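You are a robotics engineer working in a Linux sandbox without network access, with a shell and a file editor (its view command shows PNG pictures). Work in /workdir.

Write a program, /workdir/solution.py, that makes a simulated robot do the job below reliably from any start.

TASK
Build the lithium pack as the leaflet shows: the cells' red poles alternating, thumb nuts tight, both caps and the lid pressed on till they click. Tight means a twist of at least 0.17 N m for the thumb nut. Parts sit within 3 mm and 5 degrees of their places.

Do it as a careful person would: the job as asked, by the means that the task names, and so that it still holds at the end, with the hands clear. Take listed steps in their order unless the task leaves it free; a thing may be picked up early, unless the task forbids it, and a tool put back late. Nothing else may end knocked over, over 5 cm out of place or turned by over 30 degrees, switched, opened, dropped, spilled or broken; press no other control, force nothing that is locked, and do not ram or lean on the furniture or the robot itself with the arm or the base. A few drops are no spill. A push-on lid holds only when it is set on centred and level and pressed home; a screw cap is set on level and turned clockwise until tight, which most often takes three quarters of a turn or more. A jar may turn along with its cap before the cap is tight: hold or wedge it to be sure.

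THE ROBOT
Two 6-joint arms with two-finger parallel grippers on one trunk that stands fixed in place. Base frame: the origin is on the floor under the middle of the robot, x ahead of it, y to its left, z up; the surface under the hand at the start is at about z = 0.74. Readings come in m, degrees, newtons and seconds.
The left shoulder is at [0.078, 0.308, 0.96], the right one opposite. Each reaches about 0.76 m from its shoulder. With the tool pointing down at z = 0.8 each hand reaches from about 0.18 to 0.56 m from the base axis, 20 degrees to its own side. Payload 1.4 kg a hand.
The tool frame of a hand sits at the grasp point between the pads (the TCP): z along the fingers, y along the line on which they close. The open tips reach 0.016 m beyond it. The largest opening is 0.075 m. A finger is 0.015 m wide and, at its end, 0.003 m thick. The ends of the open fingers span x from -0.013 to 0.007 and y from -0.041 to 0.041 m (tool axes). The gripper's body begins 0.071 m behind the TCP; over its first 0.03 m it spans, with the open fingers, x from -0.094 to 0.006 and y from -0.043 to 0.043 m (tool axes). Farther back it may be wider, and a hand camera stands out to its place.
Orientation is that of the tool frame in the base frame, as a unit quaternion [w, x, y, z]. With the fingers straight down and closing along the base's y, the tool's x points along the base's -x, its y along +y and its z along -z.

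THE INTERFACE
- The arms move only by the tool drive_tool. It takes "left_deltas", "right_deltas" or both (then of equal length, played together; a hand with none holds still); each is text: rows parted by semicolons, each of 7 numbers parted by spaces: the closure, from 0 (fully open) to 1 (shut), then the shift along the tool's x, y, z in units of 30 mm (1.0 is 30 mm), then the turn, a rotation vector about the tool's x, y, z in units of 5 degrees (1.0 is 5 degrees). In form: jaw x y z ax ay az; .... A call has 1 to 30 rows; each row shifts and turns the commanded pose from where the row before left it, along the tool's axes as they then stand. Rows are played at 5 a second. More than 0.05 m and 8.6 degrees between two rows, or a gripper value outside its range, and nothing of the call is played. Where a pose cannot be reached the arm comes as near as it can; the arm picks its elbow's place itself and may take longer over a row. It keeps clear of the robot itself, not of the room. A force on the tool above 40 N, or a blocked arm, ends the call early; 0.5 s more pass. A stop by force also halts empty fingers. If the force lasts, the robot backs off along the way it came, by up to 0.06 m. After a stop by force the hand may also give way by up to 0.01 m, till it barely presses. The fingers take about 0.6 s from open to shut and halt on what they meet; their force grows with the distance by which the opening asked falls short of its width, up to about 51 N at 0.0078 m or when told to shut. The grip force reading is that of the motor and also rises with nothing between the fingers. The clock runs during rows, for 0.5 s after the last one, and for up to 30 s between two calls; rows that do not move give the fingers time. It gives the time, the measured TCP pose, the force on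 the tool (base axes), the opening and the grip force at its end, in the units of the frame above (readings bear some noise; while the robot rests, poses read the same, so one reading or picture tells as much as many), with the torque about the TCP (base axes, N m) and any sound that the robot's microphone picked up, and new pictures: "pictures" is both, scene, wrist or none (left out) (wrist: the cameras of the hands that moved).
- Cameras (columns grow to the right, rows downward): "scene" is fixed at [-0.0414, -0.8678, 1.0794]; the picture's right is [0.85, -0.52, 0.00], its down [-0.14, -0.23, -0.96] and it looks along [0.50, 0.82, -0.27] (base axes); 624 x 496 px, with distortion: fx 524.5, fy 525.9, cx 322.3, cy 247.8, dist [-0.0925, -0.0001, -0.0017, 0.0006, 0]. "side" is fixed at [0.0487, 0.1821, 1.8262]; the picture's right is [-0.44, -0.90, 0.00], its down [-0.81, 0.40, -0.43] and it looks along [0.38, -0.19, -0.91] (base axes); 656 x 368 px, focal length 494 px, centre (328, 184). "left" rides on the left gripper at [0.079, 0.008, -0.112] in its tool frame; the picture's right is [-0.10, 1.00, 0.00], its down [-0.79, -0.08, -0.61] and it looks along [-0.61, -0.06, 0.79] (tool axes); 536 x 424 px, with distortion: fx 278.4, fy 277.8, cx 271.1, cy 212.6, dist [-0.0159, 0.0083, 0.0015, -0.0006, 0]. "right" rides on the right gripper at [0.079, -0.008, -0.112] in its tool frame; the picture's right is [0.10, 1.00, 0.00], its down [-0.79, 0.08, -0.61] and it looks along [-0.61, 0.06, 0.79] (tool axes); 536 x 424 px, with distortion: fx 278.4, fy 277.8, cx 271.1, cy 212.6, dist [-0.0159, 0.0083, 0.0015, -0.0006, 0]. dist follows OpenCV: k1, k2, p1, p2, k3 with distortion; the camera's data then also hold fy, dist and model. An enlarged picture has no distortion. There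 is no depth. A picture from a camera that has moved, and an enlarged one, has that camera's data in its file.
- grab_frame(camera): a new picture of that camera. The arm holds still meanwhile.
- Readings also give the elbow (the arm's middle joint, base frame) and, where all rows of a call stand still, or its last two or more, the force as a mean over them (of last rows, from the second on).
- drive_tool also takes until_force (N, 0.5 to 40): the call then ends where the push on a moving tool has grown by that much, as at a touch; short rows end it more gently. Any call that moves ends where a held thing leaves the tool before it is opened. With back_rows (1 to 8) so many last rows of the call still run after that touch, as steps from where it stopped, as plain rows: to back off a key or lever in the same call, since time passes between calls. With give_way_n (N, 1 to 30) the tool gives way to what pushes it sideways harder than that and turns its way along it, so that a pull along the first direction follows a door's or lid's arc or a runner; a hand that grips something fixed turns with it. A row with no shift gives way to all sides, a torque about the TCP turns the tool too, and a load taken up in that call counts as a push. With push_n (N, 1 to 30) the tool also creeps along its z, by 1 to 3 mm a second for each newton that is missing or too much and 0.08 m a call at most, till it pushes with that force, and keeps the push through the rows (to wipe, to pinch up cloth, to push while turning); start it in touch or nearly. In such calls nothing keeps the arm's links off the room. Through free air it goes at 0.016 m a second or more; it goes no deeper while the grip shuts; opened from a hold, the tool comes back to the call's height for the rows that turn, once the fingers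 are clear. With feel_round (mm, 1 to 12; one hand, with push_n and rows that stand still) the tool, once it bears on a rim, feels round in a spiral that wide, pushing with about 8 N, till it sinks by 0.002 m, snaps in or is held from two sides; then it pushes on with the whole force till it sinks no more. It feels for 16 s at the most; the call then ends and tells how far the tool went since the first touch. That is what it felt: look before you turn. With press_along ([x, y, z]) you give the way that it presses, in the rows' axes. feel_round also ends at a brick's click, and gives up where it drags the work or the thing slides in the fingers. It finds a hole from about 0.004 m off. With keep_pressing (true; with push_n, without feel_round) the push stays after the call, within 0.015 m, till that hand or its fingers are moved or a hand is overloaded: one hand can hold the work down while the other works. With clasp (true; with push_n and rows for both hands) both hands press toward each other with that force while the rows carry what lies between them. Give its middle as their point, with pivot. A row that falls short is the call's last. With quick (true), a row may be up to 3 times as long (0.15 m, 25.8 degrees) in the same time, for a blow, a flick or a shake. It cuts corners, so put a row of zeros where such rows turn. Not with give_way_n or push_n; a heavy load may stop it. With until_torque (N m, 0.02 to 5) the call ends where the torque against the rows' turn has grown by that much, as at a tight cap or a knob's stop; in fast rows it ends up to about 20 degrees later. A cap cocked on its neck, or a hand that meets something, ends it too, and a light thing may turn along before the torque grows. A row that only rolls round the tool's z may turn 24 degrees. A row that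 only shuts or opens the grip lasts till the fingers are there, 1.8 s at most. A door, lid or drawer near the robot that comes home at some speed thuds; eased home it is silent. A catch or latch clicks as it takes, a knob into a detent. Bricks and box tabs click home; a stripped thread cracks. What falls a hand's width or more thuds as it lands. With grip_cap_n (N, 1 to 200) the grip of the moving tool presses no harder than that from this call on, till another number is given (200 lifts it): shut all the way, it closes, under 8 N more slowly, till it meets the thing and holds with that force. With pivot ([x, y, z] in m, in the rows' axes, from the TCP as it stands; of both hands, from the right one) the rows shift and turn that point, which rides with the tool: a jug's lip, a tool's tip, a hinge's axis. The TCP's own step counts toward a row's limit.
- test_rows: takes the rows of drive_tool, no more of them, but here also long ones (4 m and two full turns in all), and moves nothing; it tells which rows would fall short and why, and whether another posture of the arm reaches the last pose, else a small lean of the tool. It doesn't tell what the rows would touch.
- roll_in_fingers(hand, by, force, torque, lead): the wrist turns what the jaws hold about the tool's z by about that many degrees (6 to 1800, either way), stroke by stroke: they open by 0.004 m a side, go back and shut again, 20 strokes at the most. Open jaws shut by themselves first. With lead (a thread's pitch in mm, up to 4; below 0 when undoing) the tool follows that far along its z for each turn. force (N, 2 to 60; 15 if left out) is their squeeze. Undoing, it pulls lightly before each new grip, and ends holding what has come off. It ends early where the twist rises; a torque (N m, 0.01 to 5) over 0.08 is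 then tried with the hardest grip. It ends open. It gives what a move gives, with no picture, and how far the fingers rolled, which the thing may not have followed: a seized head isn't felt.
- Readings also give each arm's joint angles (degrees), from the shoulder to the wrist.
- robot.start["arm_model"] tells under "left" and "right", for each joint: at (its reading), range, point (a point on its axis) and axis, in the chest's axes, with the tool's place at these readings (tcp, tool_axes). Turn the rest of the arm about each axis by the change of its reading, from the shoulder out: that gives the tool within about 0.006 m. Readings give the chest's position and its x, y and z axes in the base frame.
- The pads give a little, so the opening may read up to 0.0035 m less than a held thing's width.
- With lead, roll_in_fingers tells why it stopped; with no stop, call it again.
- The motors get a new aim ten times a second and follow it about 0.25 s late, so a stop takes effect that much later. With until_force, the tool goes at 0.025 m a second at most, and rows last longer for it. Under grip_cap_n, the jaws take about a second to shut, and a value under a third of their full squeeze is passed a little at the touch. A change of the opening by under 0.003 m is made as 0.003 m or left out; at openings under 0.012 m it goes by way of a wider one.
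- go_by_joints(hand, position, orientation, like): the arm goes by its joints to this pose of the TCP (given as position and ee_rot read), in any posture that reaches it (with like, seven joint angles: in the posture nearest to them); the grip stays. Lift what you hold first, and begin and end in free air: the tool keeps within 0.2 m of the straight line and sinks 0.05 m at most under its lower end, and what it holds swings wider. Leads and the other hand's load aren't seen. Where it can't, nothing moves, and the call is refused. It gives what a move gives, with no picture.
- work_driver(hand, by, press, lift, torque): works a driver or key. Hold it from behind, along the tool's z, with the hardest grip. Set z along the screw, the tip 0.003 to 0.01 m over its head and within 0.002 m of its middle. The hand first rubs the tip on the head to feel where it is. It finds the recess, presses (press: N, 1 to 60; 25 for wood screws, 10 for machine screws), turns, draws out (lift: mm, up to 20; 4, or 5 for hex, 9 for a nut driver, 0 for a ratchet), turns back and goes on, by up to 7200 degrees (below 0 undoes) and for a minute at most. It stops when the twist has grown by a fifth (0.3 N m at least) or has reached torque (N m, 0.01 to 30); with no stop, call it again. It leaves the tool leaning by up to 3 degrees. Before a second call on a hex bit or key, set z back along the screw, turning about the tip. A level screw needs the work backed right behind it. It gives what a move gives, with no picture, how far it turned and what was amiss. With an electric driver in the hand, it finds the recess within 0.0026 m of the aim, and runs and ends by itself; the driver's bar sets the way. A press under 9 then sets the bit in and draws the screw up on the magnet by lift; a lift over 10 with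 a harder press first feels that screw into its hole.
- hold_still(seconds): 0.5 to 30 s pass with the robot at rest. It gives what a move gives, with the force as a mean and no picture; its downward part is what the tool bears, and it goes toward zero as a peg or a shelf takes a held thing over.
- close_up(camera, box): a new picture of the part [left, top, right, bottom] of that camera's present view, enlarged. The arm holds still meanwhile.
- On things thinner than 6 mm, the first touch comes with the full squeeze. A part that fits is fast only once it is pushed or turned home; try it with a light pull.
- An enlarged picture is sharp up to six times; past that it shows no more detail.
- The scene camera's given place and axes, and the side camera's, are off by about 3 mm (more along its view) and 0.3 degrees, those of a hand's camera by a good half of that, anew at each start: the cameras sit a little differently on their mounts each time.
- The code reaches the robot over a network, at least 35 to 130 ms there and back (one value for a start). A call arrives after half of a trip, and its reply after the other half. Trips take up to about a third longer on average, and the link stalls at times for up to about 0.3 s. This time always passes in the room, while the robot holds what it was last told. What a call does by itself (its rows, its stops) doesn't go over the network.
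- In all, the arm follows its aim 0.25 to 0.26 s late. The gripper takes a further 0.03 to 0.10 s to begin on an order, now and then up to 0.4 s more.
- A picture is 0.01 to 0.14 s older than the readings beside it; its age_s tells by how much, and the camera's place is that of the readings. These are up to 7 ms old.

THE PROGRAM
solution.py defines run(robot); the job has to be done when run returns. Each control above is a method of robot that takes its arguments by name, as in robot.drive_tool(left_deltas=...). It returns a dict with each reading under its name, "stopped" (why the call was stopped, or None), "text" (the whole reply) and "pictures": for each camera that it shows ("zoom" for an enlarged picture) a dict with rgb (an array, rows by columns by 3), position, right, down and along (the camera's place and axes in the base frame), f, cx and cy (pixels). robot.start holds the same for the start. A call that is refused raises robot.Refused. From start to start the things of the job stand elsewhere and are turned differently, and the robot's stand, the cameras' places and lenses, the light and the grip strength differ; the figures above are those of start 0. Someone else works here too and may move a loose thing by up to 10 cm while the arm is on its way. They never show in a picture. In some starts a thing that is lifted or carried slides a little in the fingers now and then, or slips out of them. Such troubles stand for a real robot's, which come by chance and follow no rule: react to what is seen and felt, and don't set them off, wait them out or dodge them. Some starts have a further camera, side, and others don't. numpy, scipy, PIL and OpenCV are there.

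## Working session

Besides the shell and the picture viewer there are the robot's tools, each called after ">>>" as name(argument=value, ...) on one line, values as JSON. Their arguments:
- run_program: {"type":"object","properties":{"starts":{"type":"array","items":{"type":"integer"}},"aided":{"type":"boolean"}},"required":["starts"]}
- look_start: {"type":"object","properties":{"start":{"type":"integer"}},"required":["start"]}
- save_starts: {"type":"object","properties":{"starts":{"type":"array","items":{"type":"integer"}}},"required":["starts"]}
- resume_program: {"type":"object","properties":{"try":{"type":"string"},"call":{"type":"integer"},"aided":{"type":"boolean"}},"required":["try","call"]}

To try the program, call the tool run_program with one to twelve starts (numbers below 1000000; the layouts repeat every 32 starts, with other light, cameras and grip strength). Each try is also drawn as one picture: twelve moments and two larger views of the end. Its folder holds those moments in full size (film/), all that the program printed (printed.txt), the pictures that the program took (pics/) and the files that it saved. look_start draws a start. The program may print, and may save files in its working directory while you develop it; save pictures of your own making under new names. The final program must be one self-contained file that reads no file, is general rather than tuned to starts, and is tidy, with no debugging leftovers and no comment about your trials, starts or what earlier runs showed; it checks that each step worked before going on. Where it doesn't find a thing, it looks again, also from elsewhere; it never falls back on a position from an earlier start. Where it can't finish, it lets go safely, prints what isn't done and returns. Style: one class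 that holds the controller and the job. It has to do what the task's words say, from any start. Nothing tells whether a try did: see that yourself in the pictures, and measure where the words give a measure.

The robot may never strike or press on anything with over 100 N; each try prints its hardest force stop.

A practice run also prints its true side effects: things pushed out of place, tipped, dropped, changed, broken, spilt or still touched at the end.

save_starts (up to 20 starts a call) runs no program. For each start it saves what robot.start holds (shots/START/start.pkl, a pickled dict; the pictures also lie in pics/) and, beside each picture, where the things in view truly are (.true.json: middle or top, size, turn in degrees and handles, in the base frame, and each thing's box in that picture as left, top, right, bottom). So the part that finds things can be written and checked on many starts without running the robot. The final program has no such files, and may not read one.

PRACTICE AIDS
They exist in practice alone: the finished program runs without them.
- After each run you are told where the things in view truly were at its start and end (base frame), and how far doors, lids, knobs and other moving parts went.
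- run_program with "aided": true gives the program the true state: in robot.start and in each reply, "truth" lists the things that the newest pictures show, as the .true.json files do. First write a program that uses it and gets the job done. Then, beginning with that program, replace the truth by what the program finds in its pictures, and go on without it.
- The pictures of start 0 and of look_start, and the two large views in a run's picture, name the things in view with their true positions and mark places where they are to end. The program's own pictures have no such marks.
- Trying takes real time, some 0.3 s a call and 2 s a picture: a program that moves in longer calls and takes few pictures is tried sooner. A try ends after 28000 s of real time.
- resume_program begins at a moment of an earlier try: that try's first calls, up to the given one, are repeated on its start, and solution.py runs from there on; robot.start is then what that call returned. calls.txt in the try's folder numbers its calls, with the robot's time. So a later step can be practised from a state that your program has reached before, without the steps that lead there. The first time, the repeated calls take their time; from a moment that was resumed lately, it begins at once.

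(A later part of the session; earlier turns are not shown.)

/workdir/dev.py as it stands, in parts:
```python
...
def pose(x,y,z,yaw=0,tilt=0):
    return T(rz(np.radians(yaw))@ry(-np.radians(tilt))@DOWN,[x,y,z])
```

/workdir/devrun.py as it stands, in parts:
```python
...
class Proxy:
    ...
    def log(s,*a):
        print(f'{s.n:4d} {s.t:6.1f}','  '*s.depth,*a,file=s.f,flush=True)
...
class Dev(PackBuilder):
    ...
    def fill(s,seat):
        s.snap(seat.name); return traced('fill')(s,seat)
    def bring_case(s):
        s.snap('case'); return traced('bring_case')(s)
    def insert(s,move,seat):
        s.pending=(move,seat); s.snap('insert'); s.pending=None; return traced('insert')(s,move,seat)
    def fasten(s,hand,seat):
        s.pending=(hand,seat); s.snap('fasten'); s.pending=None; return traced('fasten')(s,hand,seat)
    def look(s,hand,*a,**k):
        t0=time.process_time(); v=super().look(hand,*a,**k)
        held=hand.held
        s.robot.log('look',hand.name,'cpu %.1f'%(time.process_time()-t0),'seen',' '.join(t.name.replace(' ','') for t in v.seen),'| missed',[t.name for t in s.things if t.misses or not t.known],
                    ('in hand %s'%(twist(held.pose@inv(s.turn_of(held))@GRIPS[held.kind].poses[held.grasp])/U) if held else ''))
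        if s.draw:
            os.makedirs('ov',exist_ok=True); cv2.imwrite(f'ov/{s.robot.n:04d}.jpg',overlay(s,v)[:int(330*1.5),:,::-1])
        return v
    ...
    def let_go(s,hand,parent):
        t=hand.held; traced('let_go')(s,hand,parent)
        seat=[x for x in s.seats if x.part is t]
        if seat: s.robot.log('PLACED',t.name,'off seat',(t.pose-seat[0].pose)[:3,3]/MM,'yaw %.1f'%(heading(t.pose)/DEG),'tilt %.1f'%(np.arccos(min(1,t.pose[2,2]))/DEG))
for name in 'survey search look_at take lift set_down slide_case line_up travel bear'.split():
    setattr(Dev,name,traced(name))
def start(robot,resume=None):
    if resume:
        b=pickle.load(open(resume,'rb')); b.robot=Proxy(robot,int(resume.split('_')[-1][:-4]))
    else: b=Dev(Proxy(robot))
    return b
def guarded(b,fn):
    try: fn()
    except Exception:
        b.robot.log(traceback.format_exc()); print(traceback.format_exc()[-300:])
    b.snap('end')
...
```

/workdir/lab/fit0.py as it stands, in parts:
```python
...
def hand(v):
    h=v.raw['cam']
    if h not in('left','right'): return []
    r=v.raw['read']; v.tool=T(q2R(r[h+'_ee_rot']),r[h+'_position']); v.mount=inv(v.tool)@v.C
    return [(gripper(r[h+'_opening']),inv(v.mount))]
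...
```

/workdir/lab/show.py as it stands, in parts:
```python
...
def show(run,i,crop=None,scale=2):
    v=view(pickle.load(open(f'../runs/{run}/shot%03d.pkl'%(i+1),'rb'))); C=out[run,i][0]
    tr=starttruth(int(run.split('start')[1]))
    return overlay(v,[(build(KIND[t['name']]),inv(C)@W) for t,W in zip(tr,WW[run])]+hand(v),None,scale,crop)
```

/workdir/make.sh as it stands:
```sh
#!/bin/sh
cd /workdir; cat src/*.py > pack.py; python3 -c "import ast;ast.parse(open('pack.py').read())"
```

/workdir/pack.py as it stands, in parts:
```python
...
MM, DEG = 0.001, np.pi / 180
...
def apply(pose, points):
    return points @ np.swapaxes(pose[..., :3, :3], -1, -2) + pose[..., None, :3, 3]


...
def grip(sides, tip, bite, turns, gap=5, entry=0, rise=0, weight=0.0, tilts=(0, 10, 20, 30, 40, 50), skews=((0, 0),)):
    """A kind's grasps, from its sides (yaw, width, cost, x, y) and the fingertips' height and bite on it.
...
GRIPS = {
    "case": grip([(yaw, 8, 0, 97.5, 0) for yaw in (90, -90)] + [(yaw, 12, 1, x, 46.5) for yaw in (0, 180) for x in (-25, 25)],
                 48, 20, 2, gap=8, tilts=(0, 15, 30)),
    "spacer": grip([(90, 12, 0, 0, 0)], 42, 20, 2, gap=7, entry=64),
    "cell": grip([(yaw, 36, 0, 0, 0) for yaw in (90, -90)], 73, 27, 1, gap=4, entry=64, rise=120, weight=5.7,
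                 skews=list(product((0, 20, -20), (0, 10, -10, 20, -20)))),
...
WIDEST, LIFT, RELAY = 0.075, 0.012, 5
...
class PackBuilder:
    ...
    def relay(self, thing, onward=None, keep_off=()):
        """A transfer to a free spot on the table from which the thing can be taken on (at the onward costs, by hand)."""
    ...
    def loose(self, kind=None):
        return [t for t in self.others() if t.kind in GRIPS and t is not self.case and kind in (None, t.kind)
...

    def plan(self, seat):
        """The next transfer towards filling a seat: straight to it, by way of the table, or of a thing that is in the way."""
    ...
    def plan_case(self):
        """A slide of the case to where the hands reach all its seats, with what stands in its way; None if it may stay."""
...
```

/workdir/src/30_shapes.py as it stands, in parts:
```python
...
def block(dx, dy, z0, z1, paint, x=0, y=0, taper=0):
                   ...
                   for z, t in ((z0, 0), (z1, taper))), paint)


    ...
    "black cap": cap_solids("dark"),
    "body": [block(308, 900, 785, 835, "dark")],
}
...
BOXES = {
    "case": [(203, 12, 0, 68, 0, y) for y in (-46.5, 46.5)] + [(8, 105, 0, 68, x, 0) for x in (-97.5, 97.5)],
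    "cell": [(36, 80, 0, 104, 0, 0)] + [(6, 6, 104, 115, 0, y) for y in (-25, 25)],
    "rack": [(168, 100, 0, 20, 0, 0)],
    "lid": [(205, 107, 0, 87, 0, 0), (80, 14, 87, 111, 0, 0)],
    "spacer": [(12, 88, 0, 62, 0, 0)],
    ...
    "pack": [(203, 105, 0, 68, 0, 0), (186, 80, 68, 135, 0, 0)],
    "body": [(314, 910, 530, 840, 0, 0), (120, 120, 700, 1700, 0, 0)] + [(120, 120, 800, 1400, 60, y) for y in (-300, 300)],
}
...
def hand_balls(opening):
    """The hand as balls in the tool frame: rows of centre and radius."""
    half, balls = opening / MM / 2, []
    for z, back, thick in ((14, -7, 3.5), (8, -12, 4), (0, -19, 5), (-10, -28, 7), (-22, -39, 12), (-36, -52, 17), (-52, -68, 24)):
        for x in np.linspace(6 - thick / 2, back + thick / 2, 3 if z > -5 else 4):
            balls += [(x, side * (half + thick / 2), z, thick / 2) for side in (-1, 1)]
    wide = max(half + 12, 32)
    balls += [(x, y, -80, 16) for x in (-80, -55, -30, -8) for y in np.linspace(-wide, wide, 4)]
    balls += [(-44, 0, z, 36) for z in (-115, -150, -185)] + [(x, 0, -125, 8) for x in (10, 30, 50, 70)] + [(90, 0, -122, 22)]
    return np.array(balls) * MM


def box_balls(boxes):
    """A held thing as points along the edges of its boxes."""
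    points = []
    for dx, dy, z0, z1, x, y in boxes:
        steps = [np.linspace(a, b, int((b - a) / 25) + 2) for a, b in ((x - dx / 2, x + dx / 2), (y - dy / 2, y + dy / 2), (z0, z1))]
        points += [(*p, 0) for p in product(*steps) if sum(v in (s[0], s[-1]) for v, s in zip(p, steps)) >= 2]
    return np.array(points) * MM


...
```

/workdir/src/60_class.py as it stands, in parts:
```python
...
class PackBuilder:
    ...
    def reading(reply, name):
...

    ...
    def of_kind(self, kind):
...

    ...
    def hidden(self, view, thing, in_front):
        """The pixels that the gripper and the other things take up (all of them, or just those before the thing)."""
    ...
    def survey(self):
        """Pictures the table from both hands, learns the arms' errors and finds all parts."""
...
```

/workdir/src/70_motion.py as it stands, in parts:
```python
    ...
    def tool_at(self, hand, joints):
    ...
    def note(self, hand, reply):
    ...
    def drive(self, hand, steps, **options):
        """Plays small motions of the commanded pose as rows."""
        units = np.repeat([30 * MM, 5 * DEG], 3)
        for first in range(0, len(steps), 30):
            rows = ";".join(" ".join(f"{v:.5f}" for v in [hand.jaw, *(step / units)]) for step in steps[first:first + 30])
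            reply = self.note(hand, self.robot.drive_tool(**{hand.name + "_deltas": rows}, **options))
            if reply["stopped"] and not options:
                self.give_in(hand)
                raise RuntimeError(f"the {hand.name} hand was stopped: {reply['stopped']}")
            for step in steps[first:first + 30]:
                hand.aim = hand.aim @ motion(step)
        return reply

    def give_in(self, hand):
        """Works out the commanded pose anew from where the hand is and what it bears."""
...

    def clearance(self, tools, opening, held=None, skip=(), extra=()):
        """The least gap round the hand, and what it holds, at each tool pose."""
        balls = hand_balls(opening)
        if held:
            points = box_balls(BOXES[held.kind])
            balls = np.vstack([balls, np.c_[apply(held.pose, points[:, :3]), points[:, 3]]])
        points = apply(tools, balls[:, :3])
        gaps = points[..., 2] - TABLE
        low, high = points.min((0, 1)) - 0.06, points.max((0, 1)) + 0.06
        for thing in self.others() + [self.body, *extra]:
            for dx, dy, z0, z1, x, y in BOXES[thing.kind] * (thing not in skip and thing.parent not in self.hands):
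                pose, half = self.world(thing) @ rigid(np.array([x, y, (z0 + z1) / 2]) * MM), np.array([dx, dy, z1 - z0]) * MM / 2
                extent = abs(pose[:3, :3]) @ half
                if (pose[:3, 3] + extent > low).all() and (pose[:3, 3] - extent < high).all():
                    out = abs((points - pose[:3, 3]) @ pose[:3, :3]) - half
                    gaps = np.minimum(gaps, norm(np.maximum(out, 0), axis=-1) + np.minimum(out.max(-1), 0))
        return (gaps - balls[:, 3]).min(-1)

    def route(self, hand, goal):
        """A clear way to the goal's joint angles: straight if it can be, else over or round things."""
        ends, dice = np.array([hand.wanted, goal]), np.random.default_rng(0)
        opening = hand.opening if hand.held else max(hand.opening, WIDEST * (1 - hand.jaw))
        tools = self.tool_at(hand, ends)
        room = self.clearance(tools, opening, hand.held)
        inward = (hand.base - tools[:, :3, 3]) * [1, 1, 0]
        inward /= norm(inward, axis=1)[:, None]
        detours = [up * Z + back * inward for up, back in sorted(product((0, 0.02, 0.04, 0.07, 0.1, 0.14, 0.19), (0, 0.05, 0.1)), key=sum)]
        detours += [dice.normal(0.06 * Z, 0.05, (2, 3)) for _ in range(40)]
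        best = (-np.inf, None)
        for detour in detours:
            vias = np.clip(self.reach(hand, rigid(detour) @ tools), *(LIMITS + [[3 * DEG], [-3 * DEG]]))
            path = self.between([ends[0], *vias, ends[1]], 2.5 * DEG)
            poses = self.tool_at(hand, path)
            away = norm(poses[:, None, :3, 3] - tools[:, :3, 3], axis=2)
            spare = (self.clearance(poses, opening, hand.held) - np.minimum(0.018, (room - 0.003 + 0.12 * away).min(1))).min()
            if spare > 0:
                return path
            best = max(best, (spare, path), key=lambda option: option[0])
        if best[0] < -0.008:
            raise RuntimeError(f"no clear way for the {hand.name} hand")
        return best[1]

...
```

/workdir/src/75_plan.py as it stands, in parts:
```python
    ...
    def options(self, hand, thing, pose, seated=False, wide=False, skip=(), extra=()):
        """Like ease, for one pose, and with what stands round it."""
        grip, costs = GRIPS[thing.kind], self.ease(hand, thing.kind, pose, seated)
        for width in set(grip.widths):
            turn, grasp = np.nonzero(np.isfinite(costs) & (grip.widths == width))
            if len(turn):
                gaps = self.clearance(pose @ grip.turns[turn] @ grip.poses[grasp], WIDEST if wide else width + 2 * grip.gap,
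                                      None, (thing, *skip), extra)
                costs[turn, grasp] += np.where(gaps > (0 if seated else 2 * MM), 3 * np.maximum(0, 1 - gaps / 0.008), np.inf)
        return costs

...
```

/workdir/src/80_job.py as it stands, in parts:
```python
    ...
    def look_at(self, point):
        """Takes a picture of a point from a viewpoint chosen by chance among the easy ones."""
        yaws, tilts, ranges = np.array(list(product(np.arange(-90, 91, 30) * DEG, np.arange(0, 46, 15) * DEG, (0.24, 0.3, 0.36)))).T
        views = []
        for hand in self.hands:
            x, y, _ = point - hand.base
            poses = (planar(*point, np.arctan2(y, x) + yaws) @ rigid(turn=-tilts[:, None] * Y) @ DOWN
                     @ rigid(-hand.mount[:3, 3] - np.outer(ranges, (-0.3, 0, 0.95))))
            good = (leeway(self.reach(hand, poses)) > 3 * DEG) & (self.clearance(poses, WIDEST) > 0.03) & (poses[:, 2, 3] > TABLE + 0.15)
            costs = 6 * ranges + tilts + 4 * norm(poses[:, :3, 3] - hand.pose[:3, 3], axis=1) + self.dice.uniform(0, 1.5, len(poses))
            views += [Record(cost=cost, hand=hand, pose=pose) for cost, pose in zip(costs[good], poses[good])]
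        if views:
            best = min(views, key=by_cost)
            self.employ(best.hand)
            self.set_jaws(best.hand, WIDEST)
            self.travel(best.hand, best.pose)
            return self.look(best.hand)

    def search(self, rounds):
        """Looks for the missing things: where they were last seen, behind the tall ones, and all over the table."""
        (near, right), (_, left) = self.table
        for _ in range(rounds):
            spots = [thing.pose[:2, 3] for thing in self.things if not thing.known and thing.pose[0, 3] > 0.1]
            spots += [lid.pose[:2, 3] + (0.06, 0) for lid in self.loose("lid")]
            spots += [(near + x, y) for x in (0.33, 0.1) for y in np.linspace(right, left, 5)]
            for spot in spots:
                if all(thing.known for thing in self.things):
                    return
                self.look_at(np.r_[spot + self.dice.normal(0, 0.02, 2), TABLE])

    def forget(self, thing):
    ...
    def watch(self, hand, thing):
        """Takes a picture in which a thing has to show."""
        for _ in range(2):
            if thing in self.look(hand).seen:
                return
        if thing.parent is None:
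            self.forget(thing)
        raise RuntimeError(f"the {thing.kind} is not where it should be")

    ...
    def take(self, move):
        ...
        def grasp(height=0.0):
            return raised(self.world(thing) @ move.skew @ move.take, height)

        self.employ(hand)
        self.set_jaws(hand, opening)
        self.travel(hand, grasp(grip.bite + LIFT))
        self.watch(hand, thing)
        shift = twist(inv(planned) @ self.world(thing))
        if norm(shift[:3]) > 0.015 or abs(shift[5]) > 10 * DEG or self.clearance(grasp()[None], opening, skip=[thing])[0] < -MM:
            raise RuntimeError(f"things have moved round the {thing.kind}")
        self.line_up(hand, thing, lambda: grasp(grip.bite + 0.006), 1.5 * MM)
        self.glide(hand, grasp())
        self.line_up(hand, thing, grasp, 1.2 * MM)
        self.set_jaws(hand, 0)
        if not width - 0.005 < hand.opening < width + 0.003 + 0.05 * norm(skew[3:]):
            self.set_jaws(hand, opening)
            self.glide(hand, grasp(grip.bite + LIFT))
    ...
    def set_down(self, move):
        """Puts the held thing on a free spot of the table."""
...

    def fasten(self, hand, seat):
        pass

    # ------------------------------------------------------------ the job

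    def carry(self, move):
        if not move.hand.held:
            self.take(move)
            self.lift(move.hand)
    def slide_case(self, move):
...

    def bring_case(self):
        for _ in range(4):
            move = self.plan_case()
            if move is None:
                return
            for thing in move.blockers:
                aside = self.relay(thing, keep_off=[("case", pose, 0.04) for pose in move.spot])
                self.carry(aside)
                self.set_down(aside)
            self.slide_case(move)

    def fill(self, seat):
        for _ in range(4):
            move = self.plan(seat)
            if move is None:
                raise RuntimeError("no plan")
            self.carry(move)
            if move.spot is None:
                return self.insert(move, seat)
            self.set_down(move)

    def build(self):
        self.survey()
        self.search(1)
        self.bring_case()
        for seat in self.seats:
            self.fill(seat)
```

```bash
cd /workdir; python3 - <<'EOF'
p='/workdir/src/30_shapes.py'; s=open(p).read()
s=s.replace('block(308, 900, 785, 835, "dark")','block(330, 900, 785, 836, "dark")').replace('(314, 910, 530, 840, 0, 0)','(334, 910, 530, 840, 0, 0)')
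s=s.replace('''def box_balls(boxes):''','''SIGHT = np.linspace((0.079, 0, -0.112, 0.004), (0.012, 0, -0.002, 0.004), 12)


def box_balls(boxes):''')
s=s.replace('''    """The hand as balls in the tool frame: rows of centre and radius."""''','''    """The hand as balls in the tool frame, like the camera's SIGHT: rows of centre and radius."""''')
open(p,'w').write(s)
p='/workdir/src/70_motion.py'; s=open(p).read()
s=s.replace('''    def clearance(self, tools, opening, held=None, skip=(), extra=()):
        """The least gap round the hand, and what it holds, at each tool pose."""
        balls = hand_balls(opening)
        if held:
            points = box_balls(BOXES[held.kind])
            balls = np.vstack([balls, np.c_[apply(held.pose, points[:, :3]), points[:, 3]]])
''','''    def clearance(self, tools, balls, skip=(), extra=()):
        """The least gap round balls that ride on the tool, at each of its poses."""
''')
s=s.replace('''        opening = hand.opening if hand.held else max(hand.opening, WIDEST * (1 - hand.jaw))
        tools = self.tool_at(hand, ends)
        room = self.clearance(tools, opening, hand.held)
''','''        balls, tools = hand_balls(hand.opening), self.tool_at(hand, ends)
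        if hand.held:
            balls = np.vstack([balls, np.pad(apply(hand.held.pose, box_points(BOXES[hand.held.kind])), ((0, 0), (0, 1)))])
        room = self.clearance(tools, balls)
''')
s=s.replace("self.clearance(poses, opening, hand.held)","self.clearance(poses, balls)")
open(p,'w').write(s)
p='/workdir/src/30_shapes.py'; s=open(p).read()
s=s.replace("def box_balls(boxes):","def box_points(boxes):").replace("points += [(*p, 0) for p in","points += [p for p in")
open(p,'w').write(s)
p='/workdir/src/75_plan.py'; s=open(p).read()
s=s.replace('''                gaps = self.clearance(pose @ grip.turns[turn] @ grip.poses[grasp], WIDEST if wide else width + 2 * grip.gap,
                                      None, (thing, *skip), extra)
                costs[turn, grasp] += np.where(gaps > (0 if seated else 2 * MM), 3 * np.maximum(0, 1 - gaps / 0.008), np.inf)
''','''                gaps, sight = (self.clearance(pose @ grip.turns[turn] @ grip.poses[grasp], balls, (thing, *skip), extra)
                               for balls in (hand_balls(WIDEST if wide else width + 2 * grip.gap), SIGHT))
                costs[turn, grasp] += np.where(gaps > (0 if seated else 2 * MM), 3 * np.maximum(0, 1 - gaps / 0.008) + 8 * (sight < 0), np.inf)
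''')
open(p,'w').write(s)
p='/workdir/src/80_job.py'; s=open(p).read()
s=s.replace("self.clearance(poses, WIDEST)","self.clearance(poses, hand_balls(WIDEST))")
s=s.replace("self.clearance(grasp()[None], opening, skip=[thing])","self.clearance(grasp()[None], hand_balls(opening), [thing])")
s=s.replace('''        """Takes a picture in which a thing has to show."""
        for _ in range(2):
            if thing in self.look(hand).seen:
                return
''','''        """Takes a picture in which a thing has to show, unless it is hidden."""
        for _ in range(2):
            self.look(hand)
            if thing.known and not thing.misses:
                return
''')
s=s.replace('''    def fasten(self, hand, seat):
        pass
''','''    def fasten(self, hand, seat):
        if seat.kind == "nut":
            self.robot.log(self.robot.last["text"])
            for _ in range(4):
                reply = self.note(hand, self.robot.roll_in_fingers(hand=hand.name, by=720, force=15, torque=0.22, lead=1.0))
                self.robot.log(reply["text"])
                self.look(hand)
''')
open(p,'w').write(s)
EOF
./make.sh
cat > solution.py <<'EOF'
import sys; sys.path.insert(0,'/workdir')
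import devrun
def run(robot):
    b=devrun.start(robot,'/workdir/runs/014_start4/state_259.pkl')
    def job():
        for seat in b.seats[8:11]: b.fill(seat)
    devrun.guarded(b,job)
EOF
sed -n 257,261p runs/014_start4/calls.txt
```

```text
257 284.4 s drive_tool
258 285.5 s drive_tool
259 285.6 s grab_frame
260 292.5 s drive_tool
261 293.6 s drive_tool
```

>>> resume_program(try="014_start4", call=259)

```text
start 4: the program ran to its end; ended at 303 s after 13 calls; force stops 0; side effects: none; picture: runs/015_start4/film.png
truly, at the start (base frame, m): cell case middle [0.34, 0.124, 0.774], turned 70.0 degrees; lithium cell middle [0.457, 0.495, 0.798], turned -79.0 degrees; lithium cell middle [0.308, 0.318, 0.798], turned 81.0 degrees; lithium cell middle [0.206, 0.313, 0.798], turned 17.0 degrees; lithium cell middle [0.233, 0.504, 0.798], turned -110.0 degrees; air spacer middle [0.508, 0.409, 0.779], turned -91.0 degrees; air spacer middle [0.507, 0.354, 0.779], turned -91.0 degrees; air spacer middle [0.506, 0.299, 0.779], turned -91.0 degrees; bus bar middle [0.342, -0.136, 0.747], turned 106.0 degrees; bus bar middle [0.274, -0.342, 0.747], turned 121.0 degrees; bus bar middle [0.206, -0.175, 0.747], turned 94.0 degrees; thumb nut middle [0.236, -0.11, 0.752], turned 97.0 degrees; thumb nut middle [0.291, -0.202, 0.752], turned 111.0 degrees; thumb nut middle [0.362, -0.039, 0.752], turned -112.0 degrees; thumb nut middle [0.269, -0.043, 0.752], turned -66.0 degrees; thumb nut middle [0.183, -0.047, 0.752], turned -47.0 degrees
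truly, at the end (base frame, m): cell case middle [0.34, 0.124, 0.774], turned 70.0 degrees; lithium cell middle [0.332, 0.099, 0.803], turned -110.0 degrees; lithium cell middle [0.315, 0.054, 0.803], turned 70.0 degrees; lithium cell middle [0.349, 0.147, 0.803], turned 70.0 degrees; lithium cell middle [0.366, 0.195, 0.803], turned -110.0 degrees; air spacer middle [0.324, 0.076, 0.776], turned -110.0 degrees; air spacer middle [0.34, 0.124, 0.776], turned -110.0 degrees; air spacer middle [0.357, 0.171, 0.776], turned -110.0 degrees; bus bar middle [0.299, 0.086, 0.857], turned -109.0 degrees; bus bar middle [0.284, -0.327, 0.747], turned 117.0 degrees; bus bar middle [0.206, -0.175, 0.747], turned 94.0 degrees; thumb nut middle [0.236, -0.11, 0.752], turned 97.0 degrees; thumb nut middle [0.291, -0.202, 0.752], turned 111.0 degrees; thumb nut middle [0.362, -0.039, 0.752], turned -112.0 degrees; thumb nut middle [0.269, -0.043, 0.752], turned -66.0 degrees; thumb nut middle [0.482, 0.015, 0.752], turned 172.0 degrees
^^^^^^^^^^^^^^^^^^^^^^^^^^^
  File "/workdir/pack.py", line 977, in drive
    raise RuntimeError(f"the {hand.name} hand was stopped: {reply['stopped']}")
RuntimeError: the right hand was stopped: stopped in row 5 (right hand): the held thing left the tool; the commanded pose is now the measured one
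```

```bash
cd /workdir; cat > lg.sh <<'EOF'
#!/bin/sh
# lg.sh run from to
grep -v "travel\|SNAP\|^ *File\|^    [a-z~]\|^ *[~^]" /workdir/runs/$1/log.txt | sed 's/  */ /g; s/| missed \[\]//; s/glide miss/g/; s/ cpu [0-9.]* seen//; s/ skew \[0. 0. 0.\]//; s/ spot None//' | awk -v a=${2:-0} -v b=${3:-99999} '($1+0>0){n=$1+0} n>=a && n<=b' | cut -c1-${4:-170}
EOF
chmod +x lg.sh; ./lg.sh 015_start4; ls runs/015_start4/ov
```

```text
 259 285.6 fill bar at (0, -25)
 259 285.6 take [right bar 12 tilt 20 cost 8.9]
 260 286.9 jaws 30.5 -> 30.9 0.1
 263 295.1 look right redcap19 bar12  
 263 295.1 line_up right bar 12 0.0015
 264 296.0 g [1.9 0.5 0.1] [-0.3 0.1 0. ] F [0.3 0.5 1.1] z 36.2
 265 296.8 g [ 1.1 -0. 0.1] [0.1 0. 0.2] F [ 0.6 0.2 -1. ] z 36.2
 266 296.8 look right redcap19 bar12  
 267 297.9 g [ 0.3 -0.2 1.1] [ 0.2 -0.2 0.2] F [ 0.9 -0.6 1.6] z 21.2
 267 297.9 line_up right bar 12 0.0012
 268 297.9 look right redcap19 bar12  
 269 299.0 jaws 0.0 -> 19.9 52.0
 269 299.0 lift right
 270 300.2 g [-1.5 0.1 -0.9] [0.6 0.2 0.1] F [ 0. -1. -2.6] z 20.0
 271 300.2 look right redcap19 bar12  in hand [ 1. 0. 0.7 -0. 0. 0. ]
 271 300.2 insert [right bar 12 tilt 20 cost 8.9] bar at (0, -25)
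 272 302.5 ! drive_tool {} stopped in row 5 (right hand): the held thing left the tool; the commanded pose is now the measured one ['stopped in row 5 (right hand): the he
 272 302.5 TROUBLE the right hand was stopped: stopped in row 5 (right hand): the held thing left the tool; the commanded pose is now the measured one
 272 302.5 Traceback (most recent call last):
RuntimeError: the right hand was stopped: stopped in row 5 (right hand): the held thing left the tool; the commanded pose is now the measured one

0263.jpg
0266.jpg
0268.jpg
0271.jpg
```

```bash
cd /workdir; python3 - <<'EOF'
p='/workdir/src/70_motion.py'; s=open(p).read()
s=s.replace('''                self.give_in(hand)
                raise RuntimeError(f"the {hand.name} hand was stopped: {reply['stopped']}")''','''                hand.aim, hand.wanted, hand.trim = self.reading(reply, hand.name), hand.joints, np.zeros(6)
                raise RuntimeError(reply["stopped"])''')
open(p,'w').write(s)
p='/workdir/src/80_job.py'; s=open(p).read()
a=s.index('    def bring_case(')
s=s[:a]+'''    def bring_case(self):
        """One step towards having the case where the hands reach all its seats; True once it is there."""
        move = self.plan_case()
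        if move is None:
            return True
        if not move.blockers:
            return self.slide_case(move)
        for thing in move.blockers:
            self.shift(self.relay(thing, keep_off=[("case", pose, 0.04) for pose in move.spot]))

    def shift(self, move):
        if np.isinf(move.cost):
            raise RuntimeError("there is no free spot in reach")
        self.carry(move)
        self.set_down(move)

    def fill(self, seat):
        """One step towards filling a seat; True once it is filled."""
        move = self.plan(seat)
        if move is None:
            for part in self.loose(seat.kind):
                self.forget(part)
            self.search(1)
        elif move.spot is None:
            self.carry(move)
            self.insert(move, seat)
        else:
            self.shift(move)
        return seat.done

    def recover(self):
        """Empties the hands after a mishap, and looks for what is lost."""
        for hand in self.hands:
            thing = hand.held
            if thing:
                self.drive(hand, np.zeros((2, 6)))
                if hand.opening < GRIPS[thing.kind].widths[thing.grasp] - 0.005:
                    hand.held, hand.weight = None, 0.0
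                    self.forget(thing)
                    self.give_in(hand)
                elif thing is self.case:
                    self.let_go(hand, None)
                else:
                    self.shift(self.relay(thing))
        self.search(1, [thing for thing in self.things if not thing.known and thing.pose[0, 3] > 0.1])

    def persist(self, step, *arguments):
        """Repeats a step until it reports success, with a recovery after each mishap."""
        trouble = None
        for _ in range(10):
            try:
                if trouble:
                    self.recover()
                trouble = None
                if step(*arguments):
                    return
            except RuntimeError as error:
                trouble = error
        raise RuntimeError(trouble or "a part is missing or out of reach")

    def build(self):
        self.survey()
        self.search(1, self.things)
        self.persist(self.bring_case)
        for seat in self.seats:
            self.persist(self.fill, seat)
'''
s=s.replace('''    def search(self, rounds):''','''    def search(self, rounds, wanted):''')
s=s.replace('''spots = [thing.pose[:2, 3] for thing in self.things if not''','''spots = [thing.pose[:2, 3] for thing in wanted if not''')
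s=s.replace('''if all(thing.known for thing in self.things):''','''if all(thing.known for thing in wanted):''')
s=s.replace('''                self.forget(part)
            self.search(1)''','''                self.forget(part)
            self.search(1, self.of_kind(seat.kind))''')
open(p,'w').write(s)
p='/workdir/devrun.py'; s=open(p).read()
s=s.replace("'survey search","'recover survey search")
open(p,'w').write(s)
EOF
./make.sh
sed -i 's/for seat in b.seats\[8:11\]: b.fill(seat)/for seat in b.seats[8:11]: b.persist(b.fill,seat)/' solution.py
```

```text
(no output)
```

>>> resume_program(try="014_start4", call=259)

```text
start 4: the program ran to its end; ended at 578 s after 174 calls; force stops 0; side effects: none; picture: runs/016_start4/film.png
truly, at the start (base frame, m): cell case middle [0.34, 0.124, 0.774], turned 70.0 degrees; lithium cell middle [0.457, 0.495, 0.798], turned -79.0 degrees; lithium cell middle [0.308, 0.318, 0.798], turned 81.0 degrees; lithium cell middle [0.206, 0.313, 0.798], turned 17.0 degrees; lithium cell middle [0.233, 0.504, 0.798], turned -110.0 degrees; air spacer middle [0.508, 0.409, 0.779], turned -91.0 degrees; air spacer middle [0.507, 0.354, 0.779], turned -91.0 degrees; air spacer middle [0.506, 0.299, 0.779], turned -91.0 degrees; bus bar middle [0.342, -0.136, 0.747], turned 106.0 degrees; bus bar middle [0.274, -0.342, 0.747], turned 121.0 degrees; bus bar middle [0.206, -0.175, 0.747], turned 94.0 degrees; thumb nut middle [0.236, -0.11, 0.752], turned 97.0 degrees; thumb nut middle [0.291, -0.202, 0.752], turned 111.0 degrees; thumb nut middle [0.362, -0.039, 0.752], turned -112.0 degrees; thumb nut middle [0.269, -0.043, 0.752], turned -66.0 degrees; thumb nut middle [0.183, -0.047, 0.752], turned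 -47.0 degrees
truly, at the end (base frame, m): cell case middle [0.339, 0.125, 0.774], turned 70.0 degrees; lithium cell middle [0.331, 0.1, 0.803], turned -111.0 degrees; lithium cell middle [0.314, 0.055, 0.803], turned 69.0 degrees; lithium cell middle [0.349, 0.148, 0.803], turned 70.0 degrees; lithium cell middle [0.366, 0.196, 0.803], turned -110.0 degrees; air spacer middle [0.323, 0.078, 0.776], turned -111.0 degrees; air spacer middle [0.34, 0.125, 0.776], turned -111.0 degrees; air spacer middle [0.357, 0.172, 0.776], turned -110.0 degrees; bus bar middle [0.3, 0.086, 0.857], turned -111.0 degrees; bus bar middle [0.363, 0.116, 0.857], turned -110.0 degrees; bus bar middle [0.335, 0.18, 0.857], turned 70.0 degrees; thumb nut middle [0.29, 0.063, 0.867], turned -47.0 degrees; thumb nut middle [0.291, -0.202, 0.752], turned 111.0 degrees; thumb nut middle [0.362, -0.039, 0.752], turned -112.0 degrees; thumb nut middle [0.269, -0.043, 0.752], turned -66.0 degrees; thumb nut middle [0.183, -0.047, 0.752], turned -47.0 degrees
```

```bash
cd /workdir && wc -l src/*.py && cat solution.py && cat devrun.py
```

```text
  130 src/10_head.py
   41 src/20_colour.py
  168 src/30_shapes.py
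   43 src/35_job.py
  122 src/40_picture.py
  444 src/60_class.py
  144 src/70_motion.py
  149 src/75_plan.py
  248 src/80_job.py
    3 src/90_run.py
 1492 total
import sys; sys.path.insert(0,'/workdir')
import devrun
def run(robot):
    b=devrun.start(robot,'/workdir/runs/014_start4/state_259.pkl')
    def job():
        for seat in b.seats[8:11]: b.persist(b.fill,seat)
    devrun.guarded(b,job)
"""development wrapper: logs, overlays, snapshots"""
import os; os.environ['OPENBLAS_NUM_THREADS']='1'
import sys, pickle, json, time, traceback, functools
import numpy as np, cv2
cv2.setNumThreads(1)
import pack
from pack import *
np.set_printoptions(precision=1,suppress=True,linewidth=200)
U=np.repeat([MM,DEG],3)
class Proxy:
    def __init__(s,robot,n=0):
        s.r=robot; s.n=n; s.start=robot.start; s.Refused=robot.Refused; s.t=robot.start.get('time',0); s.f=open('log.txt','a'); s.depth=0; s.last=None
    def log(s,*a):
        print(f'{s.n:4d} {s.t:6.1f}','  '*s.depth,*a,file=s.f,flush=True)
    def __getattr__(s,name):
        fn=getattr(s.r,name)
        def call(**k):
            s.n+=1
            r=fn(**k); s.t=r.get('time',s.t); s.last=r
            txt=[l for l in r.get('text','').split('\n') if l and not l.startswith(('time','left_','right_','chest','left joints allow','right joints allow'))]
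            if name not in('grab_frame','close_up') and (txt or r.get('stopped')): s.log('!',name,{a:b for a,b in k.items() if 'deltas' not in a},r.get('stopped'),txt, [a for a in r if 'sound' in a])
            return r
        return call
def brief(a):
    if isinstance(a,Record):
        if hasattr(a,'name'): return a.name
        if hasattr(a,'take'): return f'[{a.hand.name} {a.thing.name} tilt {GRIPS[a.thing.kind].tilts[a.grasp]} cost {a.cost:.1f} skew {twist(a.skew)[3:]/DEG} spot {None if a.spot is None else np.round(a.spot.reshape(-1,4,4)[-1,:2,3],3).tolist()}]'
    if isinstance(a,(int,float,str)): return f'{a:.4g}' if isinstance(a,float) else str(a)
    return ''
def traced(name):
    def f(s,*a,**k):
        s.robot.log(name,*[brief(x) for x in a]); s.robot.depth+=1
        try: return getattr(PackBuilder,name)(s,*a,**k)
        except RuntimeError as e:
            if not getattr(e,'told',0): s.robot.log('TROUBLE',e); e.told=1
            raise
        finally: s.robot.depth-=1
    return f
def overlay(b,view,scale=1.5):
    img=cv2.resize(view.raw,None,fx=scale,fy=scale,interpolation=cv2.INTER_CUBIC).copy()
    for t in b.others():
        pose=inv(view.hand.camera)@b.world(t)
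        if pose[2,3]<0.02 or pose[2,3]>0.45: continue
        m=b.marks(view,t,pose,1)
        if m is None: continue
        px=(project(view.lens,apply(pose,m.points))+0.5)*scale-0.5
        col=(0,255,0) if t in view.seen else (255,0,255)
        for (x,y),s in zip(px,m.sharp):
            cv2.circle(img,(int(round(x*16)),int(round(y*16))),10 if s else 4,col if s else (0,200,255),-1,cv2.LINE_AA,4)
    return img
SHAPES={}
class Dev(PackBuilder):
    draw=True
    keep=True
    def __getstate__(s): return {k:v for k,v in s.__dict__.items() if k not in('robot','shapes','skins')}
    def __setstate__(s,d):
        s.__dict__.update(d); s.robot=None
        if not SHAPES: SHAPES.update(shapes={kind: assemble(solids) for kind, solids in SOLIDS.items()},skins={kind: skin(solids) for kind, solids in SOLIDS.items()})
        s.__dict__.update(SHAPES)
    def develop(s,hand,p):
        if s.keep and s.robot:
            os.makedirs('looks',exist_ok=True); q=dict(p); q['rgb']=cv2.imencode('.png',p['rgb'])[1]
            pickle.dump((s,hand,q),open(f'looks/{s.robot.n:04d}.pkl','wb'))
        return super().develop(hand,p)
    def snap(s,tag):
        pickle.dump(s,open(f'state_{s.robot.n}.pkl','wb')); s.robot.log('SNAP',tag)
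    def fill(s,seat):
        s.snap(seat.name); return traced('fill')(s,seat)
    def bring_case(s):
        s.snap('case'); return traced('bring_case')(s)
    def insert(s,move,seat):
        s.pending=(move,seat); s.snap('insert'); s.pending=None; return traced('insert')(s,move,seat)
    def fasten(s,hand,seat):
        s.pending=(hand,seat); s.snap('fasten'); s.pending=None; return traced('fasten')(s,hand,seat)
    def look(s,hand,*a,**k):
        t0=time.process_time(); v=super().look(hand,*a,**k)
        held=hand.held
        s.robot.log('look',hand.name,'cpu %.1f'%(time.process_time()-t0),'seen',' '.join(t.name.replace(' ','') for t in v.seen),'| missed',[t.name for t in s.things if t.misses or not t.known],
                    ('in hand %s'%(twist(held.pose@inv(s.turn_of(held))@GRIPS[held.kind].poses[held.grasp])/U) if held else ''))
        if s.draw:
            os.makedirs('ov',exist_ok=True); cv2.imwrite(f'ov/{s.robot.n:04d}.jpg',overlay(s,v)[:int(330*1.5),:,::-1])
        return v
    def glide(s,hand,pose,*a,**k):
        r=super().glide(hand,pose,*a,**k)
        p=hand.held.pose if hand.held else np.eye(4)
        s.robot.log('glide miss',(hand.pose@p-pose@p)[:3,3]/MM,twist(inv(pose)@hand.pose)[3:]/DEG,'F',np.array(r[hand.name+'_force']),'z %.1f'%((hand.pose@p)[2,3]/MM-740))
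        return r
    def set_jaws(s,hand,o):
        r=super().set_jaws(hand,o); s.robot.log('jaws %.1f -> %.1f'%(o/MM,hand.opening/MM),r[hand.name+'_gripper_force']); return r
    def let_go(s,hand,parent):
        t=hand.held; traced('let_go')(s,hand,parent)
        seat=[x for x in s.seats if x.part is t]
        if seat: s.robot.log('PLACED',t.name,'off seat',(t.pose-seat[0].pose)[:3,3]/MM,'yaw %.1f'%(heading(t.pose)/DEG),'tilt %.1f'%(np.arccos(min(1,t.pose[2,2]))/DEG))
for name in 'recover survey search look_at take lift set_down slide_case line_up travel bear'.split():
    setattr(Dev,name,traced(name))
def start(robot,resume=None):
    if resume:
        b=pickle.load(open(resume,'rb')); b.robot=Proxy(robot,int(resume.split('_')[-1][:-4]))
    else: b=Dev(Proxy(robot))
    return b
def guarded(b,fn):
    try: fn()
    except Exception:
        b.robot.log(traceback.format_exc()); print(traceback.format_exc()[-300:])
    b.snap('end')
def replay(run,n):
    """builder before look n of a run, and the view"""
    b,hand,p=pickle.load(open(f'/workdir/runs/{run}/looks/{n:04d}.pkl','rb')); p['rgb']=cv2.imdecode(p['rgb'],1)
    return b,b.develop(hand,p)
```

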